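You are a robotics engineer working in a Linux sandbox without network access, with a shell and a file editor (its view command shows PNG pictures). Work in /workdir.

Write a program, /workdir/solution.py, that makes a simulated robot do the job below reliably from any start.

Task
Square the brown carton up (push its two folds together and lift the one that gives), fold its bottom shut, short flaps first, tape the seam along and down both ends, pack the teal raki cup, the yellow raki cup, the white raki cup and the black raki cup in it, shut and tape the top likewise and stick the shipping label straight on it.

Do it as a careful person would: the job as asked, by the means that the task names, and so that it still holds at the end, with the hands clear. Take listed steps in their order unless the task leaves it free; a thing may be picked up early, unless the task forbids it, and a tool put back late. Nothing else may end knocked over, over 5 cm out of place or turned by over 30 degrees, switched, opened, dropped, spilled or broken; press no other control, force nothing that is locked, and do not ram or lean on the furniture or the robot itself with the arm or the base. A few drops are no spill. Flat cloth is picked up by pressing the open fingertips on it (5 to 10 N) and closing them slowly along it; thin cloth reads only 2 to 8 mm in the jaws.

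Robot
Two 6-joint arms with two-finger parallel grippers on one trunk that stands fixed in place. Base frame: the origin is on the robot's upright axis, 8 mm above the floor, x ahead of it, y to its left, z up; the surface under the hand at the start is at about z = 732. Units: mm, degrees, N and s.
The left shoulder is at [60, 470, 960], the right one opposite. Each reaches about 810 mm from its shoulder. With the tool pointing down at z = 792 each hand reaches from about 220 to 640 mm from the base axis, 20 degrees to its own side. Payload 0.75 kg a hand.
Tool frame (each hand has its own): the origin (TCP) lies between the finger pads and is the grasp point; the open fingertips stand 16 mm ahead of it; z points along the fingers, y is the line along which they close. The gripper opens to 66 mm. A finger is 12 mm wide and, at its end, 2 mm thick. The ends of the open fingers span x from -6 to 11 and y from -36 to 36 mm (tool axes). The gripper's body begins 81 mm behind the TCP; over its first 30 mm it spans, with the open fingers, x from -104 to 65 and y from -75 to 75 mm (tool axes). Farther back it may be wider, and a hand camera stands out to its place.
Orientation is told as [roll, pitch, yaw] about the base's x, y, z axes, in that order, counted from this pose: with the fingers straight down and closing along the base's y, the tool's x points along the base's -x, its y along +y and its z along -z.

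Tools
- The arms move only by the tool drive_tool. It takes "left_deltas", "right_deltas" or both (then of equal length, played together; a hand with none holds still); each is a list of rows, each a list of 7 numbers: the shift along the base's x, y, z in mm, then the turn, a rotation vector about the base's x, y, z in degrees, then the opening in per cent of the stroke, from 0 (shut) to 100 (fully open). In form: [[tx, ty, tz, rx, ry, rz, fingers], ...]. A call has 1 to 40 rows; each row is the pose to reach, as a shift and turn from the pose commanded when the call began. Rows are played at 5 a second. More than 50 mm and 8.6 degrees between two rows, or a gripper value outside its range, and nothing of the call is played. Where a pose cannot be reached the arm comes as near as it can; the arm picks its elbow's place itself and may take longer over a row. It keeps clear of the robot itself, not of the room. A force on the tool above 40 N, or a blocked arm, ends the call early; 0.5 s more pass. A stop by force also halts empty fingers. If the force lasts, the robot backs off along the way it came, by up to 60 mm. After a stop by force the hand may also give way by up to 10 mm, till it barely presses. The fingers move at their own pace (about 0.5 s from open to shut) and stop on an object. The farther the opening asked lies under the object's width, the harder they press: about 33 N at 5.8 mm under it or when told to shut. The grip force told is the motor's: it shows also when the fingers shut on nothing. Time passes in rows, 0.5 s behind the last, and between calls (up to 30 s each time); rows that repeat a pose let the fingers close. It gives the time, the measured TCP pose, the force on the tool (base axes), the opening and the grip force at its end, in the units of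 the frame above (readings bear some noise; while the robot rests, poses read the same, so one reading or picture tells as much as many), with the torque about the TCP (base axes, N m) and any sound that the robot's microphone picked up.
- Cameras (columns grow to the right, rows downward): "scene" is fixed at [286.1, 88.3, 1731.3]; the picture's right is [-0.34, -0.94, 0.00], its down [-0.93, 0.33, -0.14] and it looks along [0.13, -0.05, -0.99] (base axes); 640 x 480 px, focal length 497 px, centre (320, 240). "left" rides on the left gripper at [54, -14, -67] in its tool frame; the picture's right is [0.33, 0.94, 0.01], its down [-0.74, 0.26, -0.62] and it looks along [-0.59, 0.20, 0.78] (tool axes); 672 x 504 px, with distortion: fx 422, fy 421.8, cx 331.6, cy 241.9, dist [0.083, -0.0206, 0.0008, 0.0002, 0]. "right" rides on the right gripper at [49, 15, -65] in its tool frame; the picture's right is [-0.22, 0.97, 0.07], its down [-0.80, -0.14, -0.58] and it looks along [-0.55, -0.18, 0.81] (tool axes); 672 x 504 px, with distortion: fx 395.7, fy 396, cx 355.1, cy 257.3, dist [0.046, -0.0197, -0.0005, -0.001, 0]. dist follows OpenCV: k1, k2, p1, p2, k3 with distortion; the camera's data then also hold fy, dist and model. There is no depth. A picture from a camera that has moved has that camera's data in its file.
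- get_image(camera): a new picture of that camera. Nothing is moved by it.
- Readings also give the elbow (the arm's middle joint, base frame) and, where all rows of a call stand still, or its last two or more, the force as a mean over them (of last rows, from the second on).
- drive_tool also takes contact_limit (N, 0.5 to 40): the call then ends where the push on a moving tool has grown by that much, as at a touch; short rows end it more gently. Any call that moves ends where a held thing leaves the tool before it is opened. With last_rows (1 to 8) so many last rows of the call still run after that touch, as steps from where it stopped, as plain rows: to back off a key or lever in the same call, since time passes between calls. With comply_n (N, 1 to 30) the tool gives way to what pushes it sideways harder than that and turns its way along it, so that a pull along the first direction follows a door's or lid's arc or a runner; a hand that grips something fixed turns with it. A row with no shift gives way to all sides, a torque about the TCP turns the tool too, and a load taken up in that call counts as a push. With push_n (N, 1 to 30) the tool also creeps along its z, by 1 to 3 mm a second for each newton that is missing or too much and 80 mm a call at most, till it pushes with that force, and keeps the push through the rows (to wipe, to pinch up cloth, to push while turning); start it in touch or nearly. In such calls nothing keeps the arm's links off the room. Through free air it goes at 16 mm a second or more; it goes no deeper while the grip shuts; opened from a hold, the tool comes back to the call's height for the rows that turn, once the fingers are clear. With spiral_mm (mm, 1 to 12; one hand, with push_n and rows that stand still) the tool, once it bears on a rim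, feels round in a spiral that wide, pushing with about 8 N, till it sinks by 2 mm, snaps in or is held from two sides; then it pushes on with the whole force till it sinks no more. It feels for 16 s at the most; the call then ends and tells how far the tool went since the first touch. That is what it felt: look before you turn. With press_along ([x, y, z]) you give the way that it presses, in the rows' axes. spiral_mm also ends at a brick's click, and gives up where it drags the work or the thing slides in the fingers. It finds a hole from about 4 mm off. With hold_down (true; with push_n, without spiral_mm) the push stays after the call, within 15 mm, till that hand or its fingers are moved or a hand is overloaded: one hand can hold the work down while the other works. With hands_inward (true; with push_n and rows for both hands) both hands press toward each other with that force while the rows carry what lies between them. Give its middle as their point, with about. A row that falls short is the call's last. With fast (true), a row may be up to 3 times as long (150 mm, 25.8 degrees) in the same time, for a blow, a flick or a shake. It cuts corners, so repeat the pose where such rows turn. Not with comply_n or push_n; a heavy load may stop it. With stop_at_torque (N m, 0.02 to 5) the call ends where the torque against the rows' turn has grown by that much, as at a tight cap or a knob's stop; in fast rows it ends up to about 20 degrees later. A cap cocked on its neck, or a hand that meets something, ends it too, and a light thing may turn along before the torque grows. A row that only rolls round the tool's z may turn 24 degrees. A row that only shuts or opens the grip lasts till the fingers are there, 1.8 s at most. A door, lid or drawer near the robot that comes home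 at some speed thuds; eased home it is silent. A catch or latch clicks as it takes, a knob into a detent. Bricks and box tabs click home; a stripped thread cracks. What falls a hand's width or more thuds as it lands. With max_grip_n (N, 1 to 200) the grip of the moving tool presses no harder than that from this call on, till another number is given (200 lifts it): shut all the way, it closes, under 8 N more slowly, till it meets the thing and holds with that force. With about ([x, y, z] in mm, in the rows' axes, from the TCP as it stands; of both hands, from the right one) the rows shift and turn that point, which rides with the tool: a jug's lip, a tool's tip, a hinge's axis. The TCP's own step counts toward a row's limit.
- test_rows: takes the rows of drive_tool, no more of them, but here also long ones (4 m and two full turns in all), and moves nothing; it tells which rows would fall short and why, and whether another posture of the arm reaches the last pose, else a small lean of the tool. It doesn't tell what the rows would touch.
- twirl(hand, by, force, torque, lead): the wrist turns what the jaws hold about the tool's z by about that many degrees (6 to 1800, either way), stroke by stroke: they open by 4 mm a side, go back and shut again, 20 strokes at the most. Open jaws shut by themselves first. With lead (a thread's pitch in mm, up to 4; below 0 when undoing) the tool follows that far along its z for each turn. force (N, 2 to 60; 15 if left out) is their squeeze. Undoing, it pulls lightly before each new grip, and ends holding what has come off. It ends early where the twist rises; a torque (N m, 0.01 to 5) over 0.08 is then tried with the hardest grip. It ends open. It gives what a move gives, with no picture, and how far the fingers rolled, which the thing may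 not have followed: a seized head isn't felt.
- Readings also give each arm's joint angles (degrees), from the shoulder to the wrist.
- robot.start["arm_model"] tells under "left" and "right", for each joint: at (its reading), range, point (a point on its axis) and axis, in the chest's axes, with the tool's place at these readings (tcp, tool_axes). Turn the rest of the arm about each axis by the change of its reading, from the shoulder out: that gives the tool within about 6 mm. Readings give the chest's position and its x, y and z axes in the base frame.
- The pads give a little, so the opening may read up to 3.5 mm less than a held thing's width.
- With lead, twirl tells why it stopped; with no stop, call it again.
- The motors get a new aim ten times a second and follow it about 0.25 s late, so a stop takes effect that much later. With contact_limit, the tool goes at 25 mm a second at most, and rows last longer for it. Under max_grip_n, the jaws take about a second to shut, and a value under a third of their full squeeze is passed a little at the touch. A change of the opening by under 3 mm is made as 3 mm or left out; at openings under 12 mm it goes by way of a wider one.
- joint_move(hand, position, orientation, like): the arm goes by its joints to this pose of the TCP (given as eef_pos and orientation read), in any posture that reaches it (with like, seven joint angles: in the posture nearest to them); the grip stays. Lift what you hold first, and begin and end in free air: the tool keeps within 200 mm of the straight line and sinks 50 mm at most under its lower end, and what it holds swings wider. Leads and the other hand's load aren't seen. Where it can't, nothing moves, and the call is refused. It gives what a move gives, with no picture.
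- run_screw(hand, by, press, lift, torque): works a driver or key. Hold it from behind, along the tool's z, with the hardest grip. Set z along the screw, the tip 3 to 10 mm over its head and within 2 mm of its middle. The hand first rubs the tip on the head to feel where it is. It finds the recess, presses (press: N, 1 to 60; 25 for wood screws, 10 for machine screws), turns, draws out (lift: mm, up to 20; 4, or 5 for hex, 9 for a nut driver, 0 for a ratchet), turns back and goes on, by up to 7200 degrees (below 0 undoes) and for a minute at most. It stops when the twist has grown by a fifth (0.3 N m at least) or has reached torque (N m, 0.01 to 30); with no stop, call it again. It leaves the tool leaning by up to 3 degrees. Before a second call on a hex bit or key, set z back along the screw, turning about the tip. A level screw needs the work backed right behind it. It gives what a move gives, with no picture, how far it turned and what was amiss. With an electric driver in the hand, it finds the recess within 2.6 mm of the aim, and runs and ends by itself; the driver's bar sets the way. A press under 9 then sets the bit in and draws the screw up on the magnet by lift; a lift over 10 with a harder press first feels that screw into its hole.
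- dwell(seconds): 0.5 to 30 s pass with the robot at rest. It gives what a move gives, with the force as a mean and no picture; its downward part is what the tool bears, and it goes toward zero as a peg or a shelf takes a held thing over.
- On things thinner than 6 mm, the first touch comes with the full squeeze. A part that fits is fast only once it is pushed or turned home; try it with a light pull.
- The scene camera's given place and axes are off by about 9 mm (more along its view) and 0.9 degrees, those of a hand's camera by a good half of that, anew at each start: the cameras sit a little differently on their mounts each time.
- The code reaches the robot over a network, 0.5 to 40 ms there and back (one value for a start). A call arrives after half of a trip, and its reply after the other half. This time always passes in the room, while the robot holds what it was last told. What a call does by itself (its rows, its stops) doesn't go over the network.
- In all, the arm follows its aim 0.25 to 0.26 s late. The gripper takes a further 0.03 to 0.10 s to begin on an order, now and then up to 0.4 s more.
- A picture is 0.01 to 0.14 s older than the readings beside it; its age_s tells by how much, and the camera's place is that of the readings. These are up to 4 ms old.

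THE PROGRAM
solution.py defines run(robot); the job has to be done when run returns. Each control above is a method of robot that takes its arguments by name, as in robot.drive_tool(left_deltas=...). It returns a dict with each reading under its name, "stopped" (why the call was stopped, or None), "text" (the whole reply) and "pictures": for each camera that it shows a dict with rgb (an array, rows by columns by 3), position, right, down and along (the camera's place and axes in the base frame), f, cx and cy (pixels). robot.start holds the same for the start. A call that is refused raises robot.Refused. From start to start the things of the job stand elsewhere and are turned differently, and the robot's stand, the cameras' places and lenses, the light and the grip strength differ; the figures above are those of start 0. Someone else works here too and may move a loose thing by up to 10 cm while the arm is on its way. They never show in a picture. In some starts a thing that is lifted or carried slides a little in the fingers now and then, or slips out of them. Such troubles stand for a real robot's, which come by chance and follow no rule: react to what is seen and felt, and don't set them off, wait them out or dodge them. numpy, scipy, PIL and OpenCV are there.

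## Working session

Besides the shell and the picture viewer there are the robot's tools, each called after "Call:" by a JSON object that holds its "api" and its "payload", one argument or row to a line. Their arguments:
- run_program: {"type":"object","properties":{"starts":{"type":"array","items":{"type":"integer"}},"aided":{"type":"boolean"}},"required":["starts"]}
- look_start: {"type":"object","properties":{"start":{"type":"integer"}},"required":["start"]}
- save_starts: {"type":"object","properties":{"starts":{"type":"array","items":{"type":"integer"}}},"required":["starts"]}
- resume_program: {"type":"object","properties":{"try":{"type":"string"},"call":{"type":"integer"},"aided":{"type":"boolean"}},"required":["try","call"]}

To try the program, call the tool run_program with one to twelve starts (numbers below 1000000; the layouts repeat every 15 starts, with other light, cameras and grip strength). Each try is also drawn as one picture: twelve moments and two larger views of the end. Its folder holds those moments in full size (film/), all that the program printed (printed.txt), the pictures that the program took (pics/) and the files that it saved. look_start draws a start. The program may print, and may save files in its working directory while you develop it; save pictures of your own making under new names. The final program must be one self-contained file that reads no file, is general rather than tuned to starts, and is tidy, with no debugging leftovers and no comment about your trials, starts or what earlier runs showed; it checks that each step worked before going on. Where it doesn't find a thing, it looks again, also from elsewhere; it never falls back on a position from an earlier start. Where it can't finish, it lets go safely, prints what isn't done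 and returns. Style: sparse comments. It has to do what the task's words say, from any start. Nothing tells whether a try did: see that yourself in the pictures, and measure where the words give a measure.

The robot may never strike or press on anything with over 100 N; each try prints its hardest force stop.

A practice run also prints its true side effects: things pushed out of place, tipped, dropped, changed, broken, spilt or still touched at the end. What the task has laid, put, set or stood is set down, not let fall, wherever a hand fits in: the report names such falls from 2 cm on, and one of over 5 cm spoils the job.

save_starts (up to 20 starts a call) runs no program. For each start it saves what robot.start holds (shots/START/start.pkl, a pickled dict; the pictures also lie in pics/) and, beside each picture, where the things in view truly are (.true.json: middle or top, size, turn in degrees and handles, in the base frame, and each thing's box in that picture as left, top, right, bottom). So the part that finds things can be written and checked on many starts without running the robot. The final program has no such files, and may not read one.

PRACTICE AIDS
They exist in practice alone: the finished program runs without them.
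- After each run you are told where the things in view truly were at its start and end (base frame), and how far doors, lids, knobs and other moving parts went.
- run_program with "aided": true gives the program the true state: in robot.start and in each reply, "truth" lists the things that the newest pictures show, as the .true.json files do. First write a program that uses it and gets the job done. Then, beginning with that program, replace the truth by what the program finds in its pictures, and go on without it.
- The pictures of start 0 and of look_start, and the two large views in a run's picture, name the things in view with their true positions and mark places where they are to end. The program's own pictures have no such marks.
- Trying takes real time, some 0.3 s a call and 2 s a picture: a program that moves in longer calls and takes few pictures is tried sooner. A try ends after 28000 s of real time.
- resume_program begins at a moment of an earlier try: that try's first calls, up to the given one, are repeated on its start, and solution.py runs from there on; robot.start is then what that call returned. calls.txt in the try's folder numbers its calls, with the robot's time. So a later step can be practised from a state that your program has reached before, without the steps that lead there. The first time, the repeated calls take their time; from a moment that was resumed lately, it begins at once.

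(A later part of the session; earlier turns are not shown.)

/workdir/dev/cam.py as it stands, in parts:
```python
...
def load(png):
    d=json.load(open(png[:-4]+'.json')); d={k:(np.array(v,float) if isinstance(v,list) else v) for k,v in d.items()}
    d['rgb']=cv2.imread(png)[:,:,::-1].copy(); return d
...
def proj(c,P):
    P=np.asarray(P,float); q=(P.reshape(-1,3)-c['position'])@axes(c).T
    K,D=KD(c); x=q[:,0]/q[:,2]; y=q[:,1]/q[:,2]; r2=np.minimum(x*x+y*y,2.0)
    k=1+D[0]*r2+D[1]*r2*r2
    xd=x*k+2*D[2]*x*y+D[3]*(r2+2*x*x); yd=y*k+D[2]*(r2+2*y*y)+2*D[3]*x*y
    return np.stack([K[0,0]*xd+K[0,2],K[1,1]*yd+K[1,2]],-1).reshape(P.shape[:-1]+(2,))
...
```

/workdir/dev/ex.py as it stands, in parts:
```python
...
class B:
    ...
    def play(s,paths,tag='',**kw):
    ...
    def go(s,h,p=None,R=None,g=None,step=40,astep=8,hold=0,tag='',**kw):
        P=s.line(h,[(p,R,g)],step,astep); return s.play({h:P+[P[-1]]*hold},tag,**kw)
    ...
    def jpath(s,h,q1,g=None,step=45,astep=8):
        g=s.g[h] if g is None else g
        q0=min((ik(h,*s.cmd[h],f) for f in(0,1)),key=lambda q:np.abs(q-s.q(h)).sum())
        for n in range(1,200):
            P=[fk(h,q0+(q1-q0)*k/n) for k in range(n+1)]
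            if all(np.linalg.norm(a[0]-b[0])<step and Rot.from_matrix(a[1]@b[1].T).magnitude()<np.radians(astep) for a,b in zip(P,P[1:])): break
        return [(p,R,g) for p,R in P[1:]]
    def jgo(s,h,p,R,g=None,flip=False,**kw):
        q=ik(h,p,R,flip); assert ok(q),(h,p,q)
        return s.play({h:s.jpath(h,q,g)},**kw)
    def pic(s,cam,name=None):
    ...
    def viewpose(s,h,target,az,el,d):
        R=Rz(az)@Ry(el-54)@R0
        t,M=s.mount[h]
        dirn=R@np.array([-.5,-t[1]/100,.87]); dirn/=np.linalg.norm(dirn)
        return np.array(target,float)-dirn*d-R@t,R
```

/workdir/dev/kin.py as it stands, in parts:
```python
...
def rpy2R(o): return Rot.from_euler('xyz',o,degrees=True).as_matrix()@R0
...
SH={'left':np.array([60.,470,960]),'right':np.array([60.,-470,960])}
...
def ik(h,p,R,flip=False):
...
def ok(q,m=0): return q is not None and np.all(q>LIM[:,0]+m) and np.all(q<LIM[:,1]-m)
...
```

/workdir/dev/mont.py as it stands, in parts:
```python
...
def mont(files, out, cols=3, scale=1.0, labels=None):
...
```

View /workdir/view/a.png

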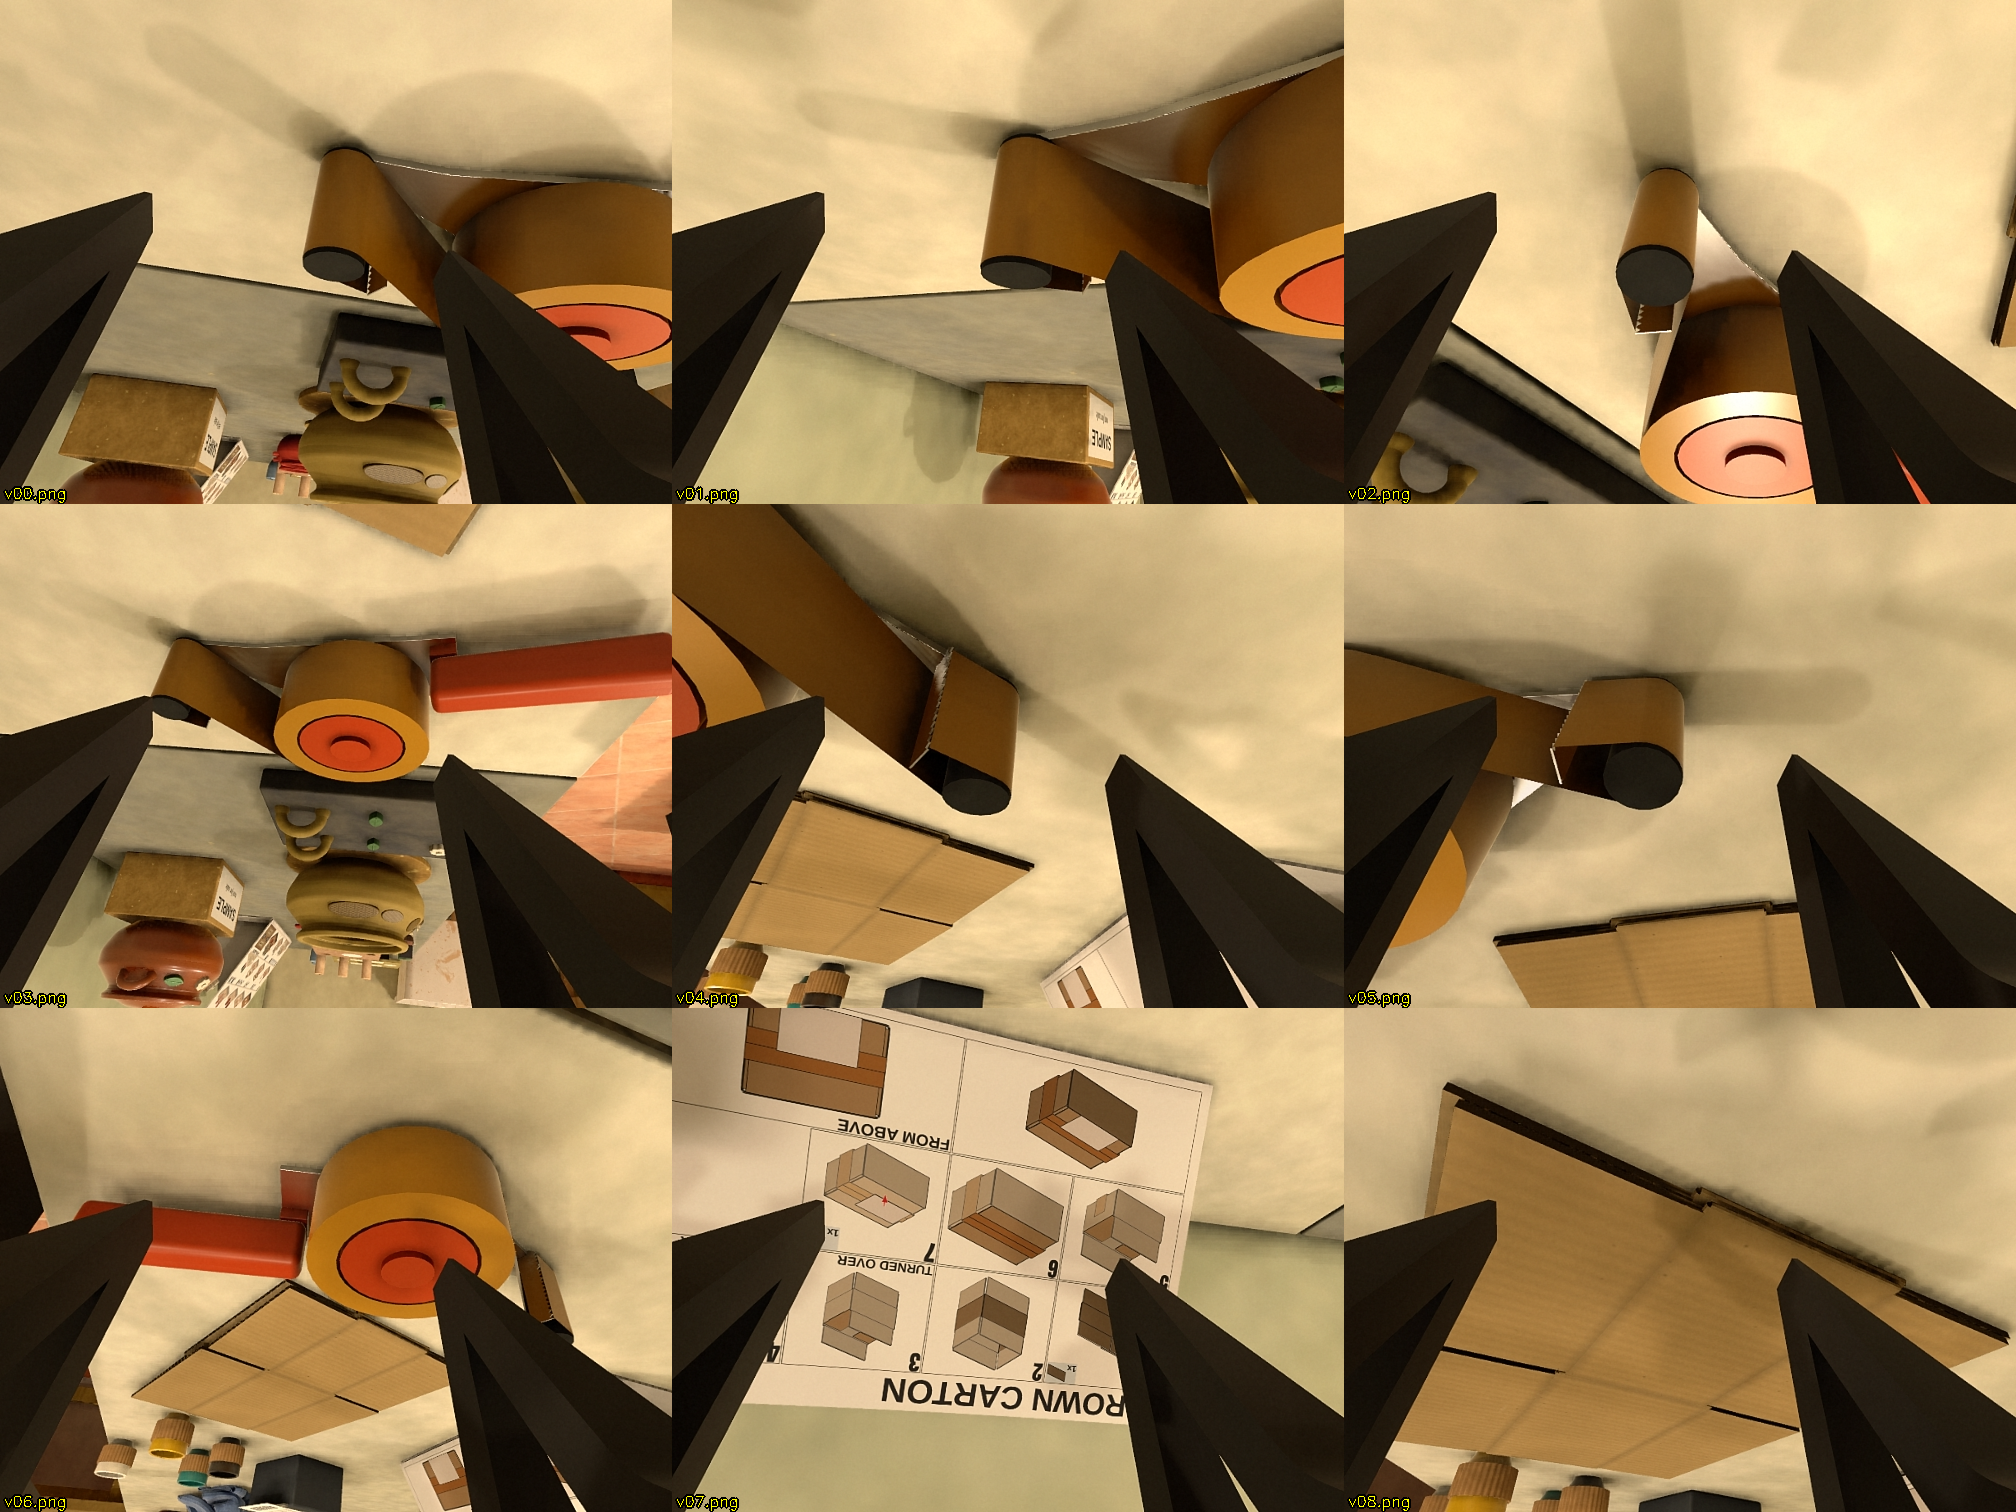

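View /workdir/view/b.png

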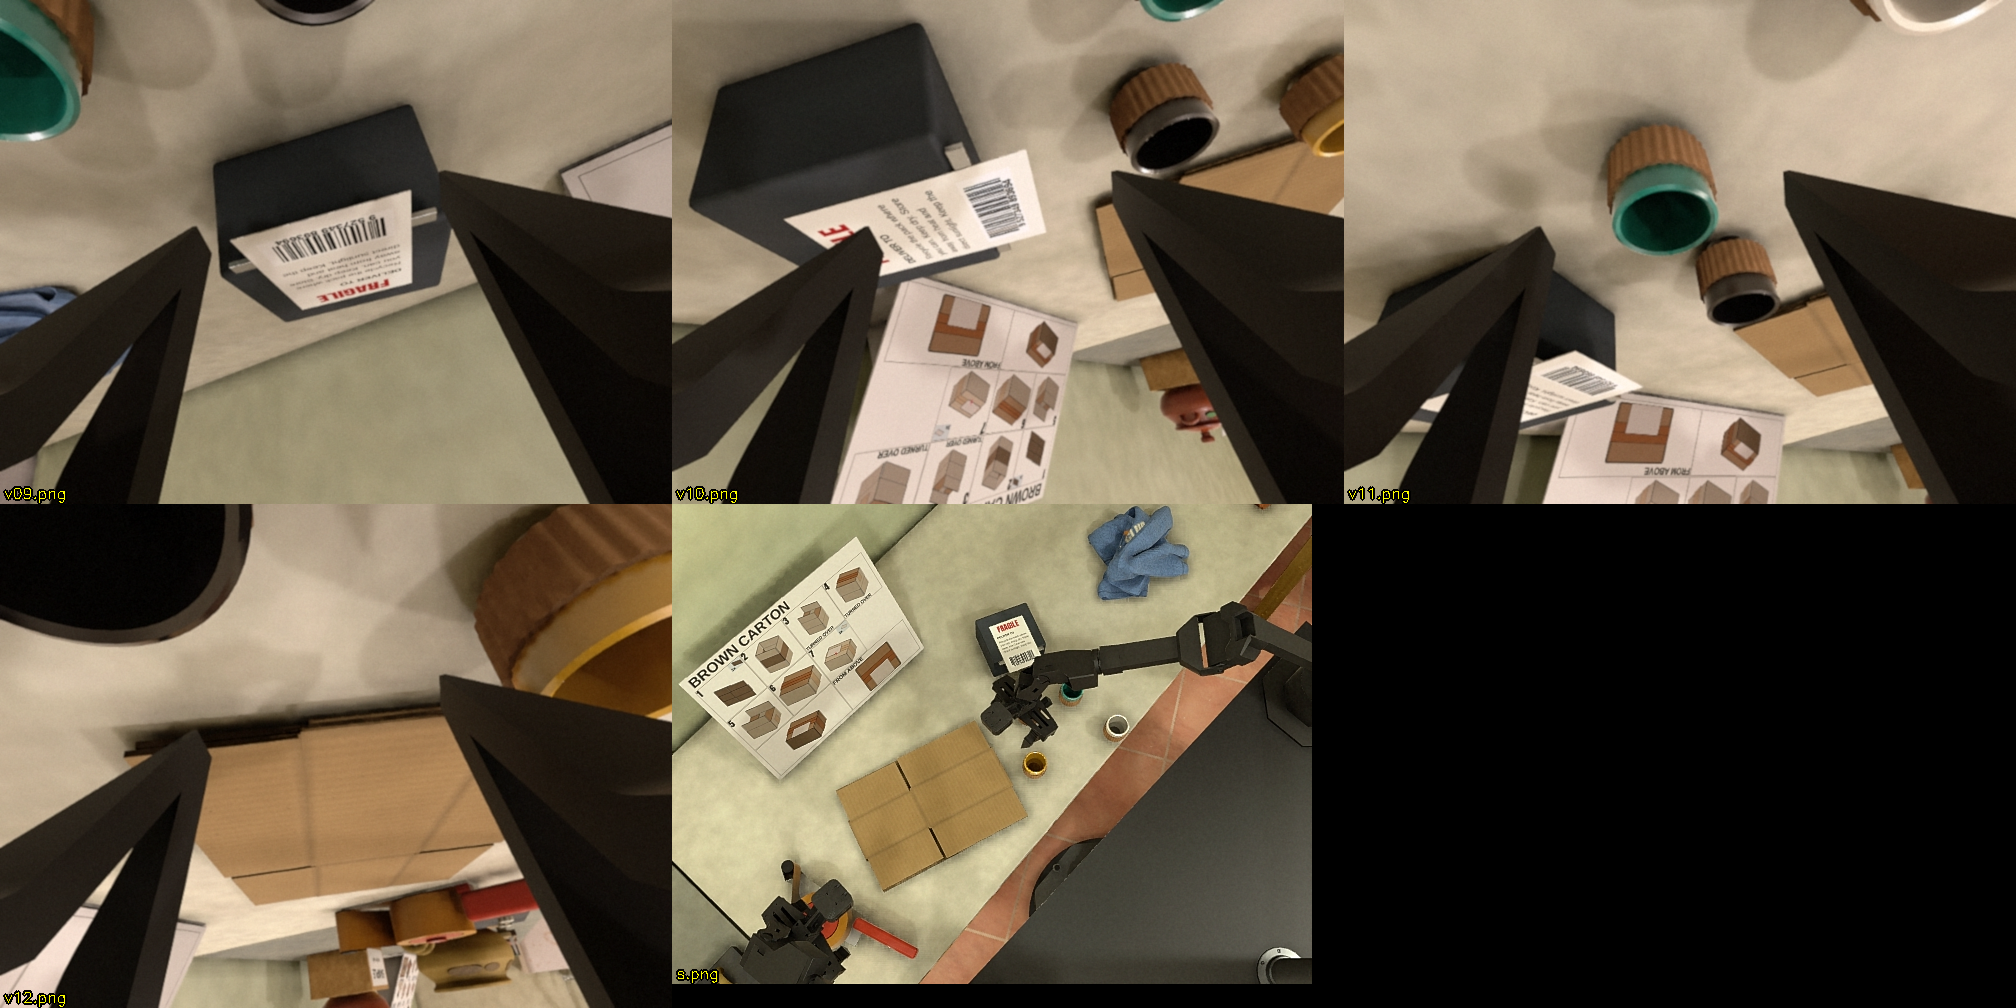

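```bash
cd /workdir; python3 - <<'E'
import cv2,numpy as np
a=cv2.imread('runs/004_start1/my/v07.png'); a=cv2.rotate(a,cv2.ROTATE_180)[60:504,110:672]
b=cv2.rotate(cv2.imread('runs/003_start0/pics/015_left.png'),cv2.ROTATE_180)[:444,110:]
cv2.imwrite('view/a.png',cv2.resize(np.hstack([a,b]),None,fx=1.75,fy=1.75,interpolation=cv2.INTER_CUBIC))
E
```

```text
(no output)
```

View /workdir/view/a.png

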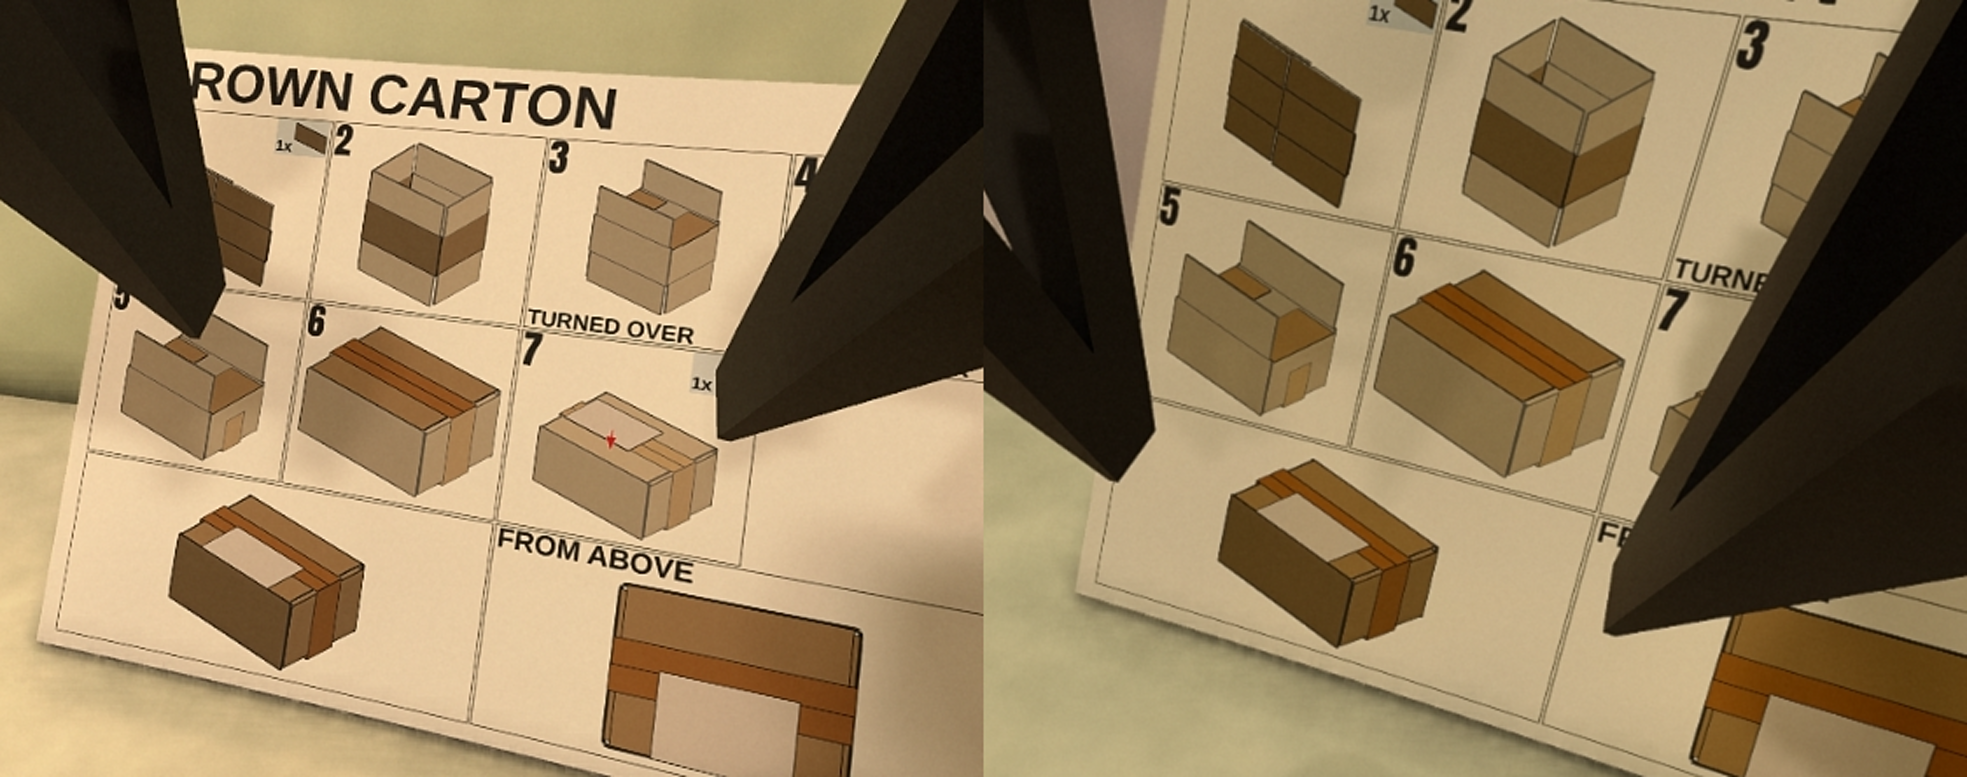

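```bash
cd /workdir; cat > solution.py <<'E'
import sys; sys.path.insert(0,'/workdir/dev')
from ex import *
def run(robot):
    b=B(robot,False); k=0
    T={t['name']:t for t in robot.start['truth']}
    c=np.array(T['brown carton back wall']['centre'])*.6+np.array(T['brown carton left wall']['centre'])*.4
    rng=np.random.default_rng(1)
    park={'left':([330,520,1000],rpy2R([0,0,0])),'right':([330,-520,1000],rpy2R([0,0,0]))}
    b.play({h:b.jpath(h,ik(h,*park[h])) for h in H})
    b.pic('scene','scene')
    for h in H:
        n=0
        base=np.degrees(np.arctan2(*(c-SH[h])[1::-1]))
        while n<26:
            p,R=b.viewpose(h,c+[*rng.uniform(-40,40,2),0],base+rng.uniform(-100,100),rng.uniform(25,70),rng.uniform(240,420))
            z=(c-p)/np.linalg.norm(c-p)
            R=Rot.from_rotvec(z*rng.uniform(-50,50),degrees=True).as_matrix()@R
            q=ik(h,p,R)
            if not ok(q,6) or p[2]<c[2]+110 or q[4]<15 or q[2]<25 or p[0]>560 or R[2,2]>-.3 or p[0]<260 and p[2]<c[2]+220: continue
            b.jgo(h,p,R); b.go(h,hold=1); b.pic(h,f'{h}{n:02d}'); n+=1
        b.jgo(h,*park[h])
    pickle.dump(b.log,open('log.pkl','wb'))
E
```

```text
(no output)
```

Call:
{"api": "run_program", "payload": {
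  "starts": [7,3,14],
  "aided": true
}}

```text
start 7: the program ran to its end; ended at 201 s after 160 calls; force stops 0; side effects: none; picture: runs/005_start7/film.png
truly, at the start (base frame, mm): brown carton middle [472.0, 71.0, 751.0], turned -90.0 degrees; teal raki cup middle [374.0, -305.0, 774.0], turned -58.0 degrees; brown carton inside top [432.0, 71.0, 823.0], turned -90.0 degrees; yellow raki cup middle [446.0, -394.0, 774.0], turned 70.0 degrees; white raki cup middle [393.0, -216.0, 774.0], turned 126.0 degrees; black raki cup middle [278.0, -176.0, 774.0], turned 14.0 degrees; shipping label middle [570.0, -307.0, 825.0], turned -116.0 degrees; brown carton left bottom flap middle [394.0, 96.0, 758.0], turned to 0.0 degrees (shut 90.0, open 0.0); brown carton front bottom flap middle [390.0, 70.0, 751.0], turned to 0.0 degrees (shut 90.0, open 0.0); brown carton back bottom flap middle [391.0, -69.0, 760.0], turned to 0.0 degrees (shut 90.0, open 0.0); brown carton left wall middle [472.0, 96.0, 758.0], turned to 2.0 degrees (shut 90.0, open 0.0); brown carton back wall middle [473.0, -69.0, 760.0], turned to 178.0 degrees (shut 90.0, open 0.0); label feeder middle [594.0, -319.0, 787.0], turned -116.0 degrees; brown carton right wall middle [473.0, -94.0, 754.0], turned to 2.0 degrees (shut 90.0, open 0.0); brown carton left top flap middle [549.0, 97.0, 758.0], turned to 0.0 degrees (shut 90.0, open 0.0); brown carton front top flap middle [553.0, 71.0, 751.0], turned to 0.0 degrees (shut 90.0, open 0.0)
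truly, at the end (base frame, mm): brown carton middle [472.0, 71.0, 751.0], turned -90.0 degrees; teal raki cup middle [374.0, -305.0, 774.0], turned -58.0 degrees; brown carton inside top [432.0, 71.0, 823.0], turned -90.0 degrees; yellow raki cup middle [446.0, -394.0, 774.0], turned 70.0 degrees; white raki cup middle [393.0, -216.0, 774.0], turned 126.0 degrees; black raki cup middle [278.0, -176.0, 774.0], turned 14.0 degrees; shipping label middle [570.0, -307.0, 825.0], turned -116.0 degrees; clay rosette middle [357.0, 537.0, 778.0], turned -92.0 degrees; clay leaf middle [432.0, 534.0, 778.0], turned -92.0 degrees; slate slab middle [434.0, 576.0, 762.0], turned -92.0 degrees; loop handle middle [507.0, 530.0, 788.0], turned -2.0 degrees; blue t-shirt middle [442.0, -719.0, 776.0], its own corners (two of the hem, then the upper outer ends) [[386.0, -739.0, 755.0], [414.0, -694.0, 751.0], [450.0, -753.0, 751.0], [447.0, -573.0, 757.0]], the middle of its top edge [483.0, -683.0, 751.0], 20% lying open; red tape gun middle [500.0, 289.0, 779.0], turned 14.0 degrees; label feeder middle [594.0, -319.0, 787.0], turned -116.0 degrees
truly, parts that move: brown carton left bottom flap turns from 90 (shut) to 0 (open) degrees: 0 at the start, 0 to 0 on the way, 0 at the end; brown carton front bottom flap turns from 90 (shut) to 0 (open) degrees: 0 at the start, 0 to 0 on the way, 0 at the end; brown carton back bottom flap turns from 90 (shut) to 0 (open) degrees: 0 at the start, 0 to 0 on the way, 0 at the end; brown carton left wall turns from 90 (shut) to 0 (open) degrees: 2 at the start, 2 to 2 on the way, 2 at the end; brown carton back wall turns from 90 (shut) to 0 (open) degrees: 178 at the start, 178 to 178 on the way, 178 at the end; brown carton right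 wall turns from 90 (shut) to 0 (open) degrees: 2 at the start, 2 to 2 on the way, 2 at the end; brown carton left top flap turns from 90 (shut) to 0 (open) degrees: 0 at the start, 0 to 0 on the way, 0 at the end; brown carton front top flap turns from 90 (shut) to 0 (open) degrees: 0 at the start, 0 to 0 on the way, 0 at the end

start 3: the program ran to its end; ended at 196 s after 160 calls; force stops 0; side effects: none; picture: runs/005_start3/film.png
truly, at the start (base frame, mm): teal raki cup middle [430.0, -141.0, 765.0], turned 25.0 degrees; brown carton inside top [432.0, 160.0, 813.0], turned -95.0 degrees; yellow raki cup middle [452.0, -264.0, 765.0], turned 112.0 degrees; white raki cup middle [488.0, -180.0, 765.0], turned 62.0 degrees; black raki cup middle [478.0, -359.0, 765.0], turned 111.0 degrees; shipping label middle [593.0, -312.0, 815.0], turned -50.0 degrees; brown carton back bottom flap middle [377.0, 25.0, 750.0], turned to 0.0 degrees (shut 90.0, open 0.0); brown carton right bottom flap middle [379.0, -1.0, 744.0], turned to -0.0 degrees (shut 90.0, open 0.0); brown carton front bottom flap middle [390.0, 164.0, 741.0], turned to -0.0 degrees (shut 90.0, open 0.0); brown carton left bottom flap middle [397.0, 189.0, 748.0], turned to 0.0 degrees (shut 90.0, open 0.0); brown carton back wall middle [458.0, 17.0, 750.0], turned to 178.0 degrees (shut 90.0, open 0.0); brown carton right wall middle [456.0, -8.0, 744.0], turned to 2.0 degrees (shut 90.0, open 0.0); brown carton left wall middle [474.0, 181.0, 748.0], turned to 2.0 degrees (shut 90.0, open 0.0); label feeder middle [613.0, -295.0, 777.0], turned -50.0 degrees; brown carton back top flap middle [539.0, 9.0, 750.0], turned to 0.0 degrees (shut 90.0, open 0.0); brown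 carton right top flap middle [533.0, -15.0, 744.0], turned to -0.0 degrees (shut 90.0, open 0.0)
truly, at the end (base frame, mm): brown carton middle [471.0, 156.0, 741.0], turned -95.0 degrees; teal raki cup middle [430.0, -141.0, 765.0], turned 25.0 degrees; brown carton inside top [432.0, 160.0, 813.0], turned -95.0 degrees; yellow raki cup middle [452.0, -264.0, 765.0], turned 112.0 degrees; white raki cup middle [488.0, -180.0, 765.0], turned 62.0 degrees; black raki cup middle [478.0, -359.0, 765.0], turned 111.0 degrees; shipping label middle [593.0, -312.0, 815.0], turned -50.0 degrees; slate slab middle [395.0, 629.0, 752.0], turned -83.0 degrees; red tape gun middle [476.0, 387.0, 769.0], turned 6.0 degrees; blue t-shirt middle [614.0, -647.0, 766.0], its own corners (two of the hem, then the upper outer ends) [[562.0, -676.0, 745.0], [582.0, -627.0, 741.0], [627.0, -679.0, 741.0], [595.0, -502.0, 747.0]], the middle of its top edge [649.0, -605.0, 741.0], 20% lying open; brown carton left bottom flap middle [397.0, 189.0, 748.0], turned to 0.0 degrees (shut 90.0, open 0.0); label feeder middle [613.0, -295.0, 777.0], turned -50.0 degrees; brown carton front bottom flap middle [390.0, 164.0, 741.0], turned to -0.0 degrees (shut 90.0, open 0.0); brown carton left wall middle [474.0, 181.0, 748.0], turned to 2.0 degrees (shut 90.0, open 0.0)
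truly, parts that move: brown carton back bottom flap turns from 90 (shut) to 0 (open) degrees: 0 at the start, 0 to 0 on the way, 0 at the end; brown carton right bottom flap turns from 90 (shut) to 0 (open) degrees: -0 at the start, -0 to -0 on the way, -0 at the end; brown carton front bottom flap turns from 90 (shut) to 0 (open) degrees: -0 at the start, -0 to -0 on the way, -0 at the end; brown carton left bottom flap turns from 90 (shut) to 0 (open) degrees: 0 at the start, 0 to 0 on the way, 0 at the end; brown carton back wall turns from 90 (shut) to 0 (open) degrees: 178 at the start, 178 to 178 on the way, 178 at the end; brown carton right wall turns from 90 (shut) to 0 (open) degrees: 2 at the start, 2 to 2 on the way, 2 at the end; brown carton left wall turns from 90 (shut) to 0 (open) degrees: 2 at the start, 2 to 2 on the way, 2 at the end; brown carton back top flap turns from 90 (shut) to 0 (open) degrees: 0 at the start, 0 to 0 on the way, 0 at the end

start 14: the program ran to its end; ended at 191 s after 160 calls; force stops 0; side effects: none; picture: runs/005_start14/film.png
truly, at the start (base frame, mm): teal raki cup middle [333.0, -138.0, 768.0], turned -117.0 degrees; brown carton inside top [418.0, 145.0, 817.0], turned -109.0 degrees; yellow raki cup middle [431.0, -168.0, 768.0], turned -6.0 degrees; white raki cup middle [345.0, -245.0, 768.0], turned 53.0 degrees; black raki cup middle [589.0, -82.0, 768.0], turned -60.0 degrees; shipping label middle [579.0, -266.0, 818.0], turned -86.0 degrees; brown carton back bottom flap middle [333.0, 26.0, 754.0], turned to 0.0 degrees (shut 90.0, open 0.0); brown carton right wall middle [402.0, -24.0, 747.0], turned to 2.0 degrees (shut 90.0, open 0.0); brown carton right top flap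 middle [475.0, -49.0, 747.0], turned to -0.0 degrees (shut 90.0, open 0.0); brown carton back wall middle [410.0, 0.0, 754.0], turned to 178.0 degrees (shut 90.0, open 0.0); brown carton front bottom flap middle [378.0, 159.0, 745.0], turned to 0.0 degrees (shut 90.0, open 0.0); brown carton left bottom flap middle [390.0, 181.0, 751.0], turned to 0.0 degrees (shut 90.0, open 0.0); brown carton back top flap middle [487.0, -26.0, 754.0], turned to 0.0 degrees (shut 90.0, open 0.0); label feeder middle [604.0, -264.0, 781.0], turned -86.0 degrees; brown carton left wall middle [463.0, 156.0, 751.0], turned to 2.0 degrees (shut 90.0, open 0.0); brown carton front top flap middle [532.0, 106.0, 745.0], turned to 0.0 degrees (shut 90.0, open 0.0)
truly, at the end (base frame, mm): teal raki cup middle [333.0, -138.0, 768.0], turned -117.0 degrees; brown carton inside top [418.0, 145.0, 817.0], turned -109.0 degrees; yellow raki cup middle [431.0, -168.0, 768.0], turned -6.0 degrees; white raki cup middle [345.0, -245.0, 768.0], turned 53.0 degrees; black raki cup middle [589.0, -82.0, 768.0], turned -60.0 degrees; shipping label middle [579.0, -266.0, 818.0], turned -86.0 degrees; red tape gun middle [466.0, 414.0, 772.0], turned -7.0 degrees; blue t-shirt middle [495.0, -630.0, 770.0], its own corners (two of the hem, then the upper outer ends) [[439.0, -650.0, 749.0], [467.0, -605.0, 745.0], [503.0, -664.0, 744.0], [500.0, -484.0, 750.0]], the middle of its top edge [536.0, -594.0, 745.0], 20% lying open; slate slab middle [488.0, 665.0, 755.0], turned -93.0 degrees; brown carton left bottom flap middle [390.0, 181.0, 751.0], turned to 0.0 degrees (shut 90.0, open 0.0); label feeder middle [604.0, -264.0, 781.0], turned -86.0 degrees; brown carton front bottom flap middle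 [378.0, 159.0, 745.0], turned to 0.0 degrees (shut 90.0, open 0.0)
truly, parts that move: brown carton back bottom flap turns from 90 (shut) to 0 (open) degrees: 0 at the start, 0 to 0 on the way, 0 at the end; brown carton right wall turns from 90 (shut) to 0 (open) degrees: 2 at the start, 2 to 2 on the way, 2 at the end; brown carton right top flap turns from 90 (shut) to 0 (open) degrees: -0 at the start, -0 to -0 on the way, -0 at the end; brown carton back wall turns from 90 (shut) to 0 (open) degrees: 178 at the start, 178 to 178 on the way, 178 at the end; brown carton front bottom flap turns from 90 (shut) to 0 (open) degrees: 0 at the start, 0 to 0 on the way, 0 at the end; brown carton left bottom flap turns from 90 (shut) to 0 (open) degrees: 0 at the start, 0 to 0 on the way, 0 at the end; brown carton back top flap turns from 90 (shut) to 0 (open) degrees: 0 at the start, 0 to 0 on the way, 0 at the end; brown carton left wall turns from 90 (shut) to 0 (open) degrees: 2 at the start, 2 to 2 on the way, 2 at the end
```

```bash
cd /workdir; cat > dev/lag.py <<'E'
import sys; sys.path.insert(0,'/workdir/dev')
from ex import *
np.set_printoptions(precision=2)
for s in (7,3,14):
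    L=pickle.load(open(f'runs/005_start{s}/log.pkl','rb'))
    for h in H:
        D=[];prev=None
        for i in range(2,len(L)):
            c,r=L[i]
            if np.allclose(c[h][0],L[i-1][0][h][0]) and not np.allclose(c[h][0],L[i-2][0][h][0]):
                qc=ik(h,*c[h]); qp=np.delete(L[i-2][1][h+'_joint angles'],2); qm=np.delete(r[h+'_joint angles'],2); qe=np.delete(L[i-1][1][h+'_joint angles'],2)
                D.append((qc-qp,qm-qc,qm-qe,qc))
        D=np.array(D); print(s,h)
        for j in range(6):
            m=np.abs(D[:,0,j])>3; A=np.c_[np.ones(m.sum()),np.sign(D[m,0,j])]; x=np.linalg.lstsq(A,D[m,1,j],rcond=None)[0]
            print('  j',j,'bias,lag',x,'res',np.std(D[m,1,j]-A@x).round(2),'creep',np.abs(D[:,2,j]).mean().round(2))
E
python3 dev/lag.py; python3 - <<'E'
import sys; sys.path.insert(0,'/workdir/dev')
from ex import *; from mont import mont
ims=[]
for h in H:
  for n in range(6):
    c=load(f'runs/005_start7/my/{h}{n:02d}.png'); im=c['rgb'][:,:,::-1].copy()
    P=np.array([[472-113,166,757],[472+113,166,757],[473+115,-164,760],[473-115,-164,760]])
    cv2.polylines(im,[proj(c,P).astype(np.int32)],True,(0,255,0),1); ims.append(im)
mont(ims,'view/a.png',4,.7)
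E
```

```text
7 left
  j 0 bias,lag [-0.35 -0.22] res 0.42 creep 0.0
  j 1 bias,lag [ 0.27 -0.47] res 0.88 creep 0.09
  j 2 bias,lag [-0.7  -0.48] res 1.25 creep 0.19
  j 3 bias,lag [ 0.99 -0.71] res 1.11 creep 0.16
  j 4 bias,lag [ 1.28 -0.01] res 1.36 creep 0.13
  j 5 bias,lag [-0.83 -0.54] res 1.38 creep 0.12
7 right
  j 0 bias,lag [-0.11 -0.09] res 0.32 creep 0.0
  j 1 bias,lag [ 0.82 -0.31] res 0.97 creep 0.1
  j 2 bias,lag [-0.54  0.17] res 1.77 creep 0.17
  j 3 bias,lag [ 0.32 -0.16] res 0.9 creep 0.12
  j 4 bias,lag [0.82 0.06] res 1.47 creep 0.14
  j 5 bias,lag [-0.12 -0.14] res 0.69 creep 0.07
3 left
  j 0 bias,lag [-0.44 -0.16] res 0.53 creep 0.0
  j 1 bias,lag [-0.08 -0.3 ] res 0.88 creep 0.08
  j 2 bias,lag [-0.02 -0.54] res 1.35 creep 0.14
  j 3 bias,lag [ 0.83 -0.66] res 1.23 creep 0.11
  j 4 bias,lag [ 1.04 -0.11] res 1.48 creep 0.11
  j 5 bias,lag [-1.1  -0.26] res 1.66 creep 0.1
3 right
  j 0 bias,lag [-0.1  -0.07] res 0.33 creep 0.0
  j 1 bias,lag [ 0.92 -0.54] res 0.9 creep 0.04
  j 2 bias,lag [-0.06 -0.1 ] res 1.64 creep 0.09
  j 3 bias,lag [ 0.44 -0.04] res 0.92 creep 0.14
  j 4 bias,lag [0.68 0.27] res 1.34 creep 0.1
  j 5 bias,lag [-0.27 -0.08] res 0.73 creep 0.13
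14 left
  j 0 bias,lag [-0.41 -0.1 ] res 0.37 creep 0.01
  j 1 bias,lag [ 0.46 -0.57] res 0.98 creep 0.09
  j 2 bias,lag [-0.58 -0.52] res 1.36 creep 0.18
  j 3 bias,lag [ 0.76 -0.4 ] res 1.06 creep 0.14
  j 4 bias,lag [ 1.39 -0.31] res 1.38 creep 0.18
  j 5 bias,lag [-0.76 -0.57] res 1.09 creep 0.15
14 right
  j 0 bias,lag [-0.17 -0.12] res 0.29 creep 0.02
  j 1 bias,lag [ 0.83 -0.35] res 0.7 creep 0.07
  j 2 bias,lag [-0.28  0.11] res 1.29 creep 0.14
  j 3 bias,lag [ 0.52 -0.07] res 0.91 creep 0.13
  j 4 bias,lag [0.94 0.08] res 1.32 creep 0.09
  j 5 bias,lag [-0.35 -0.14] res 0.7 creep 0.16
```

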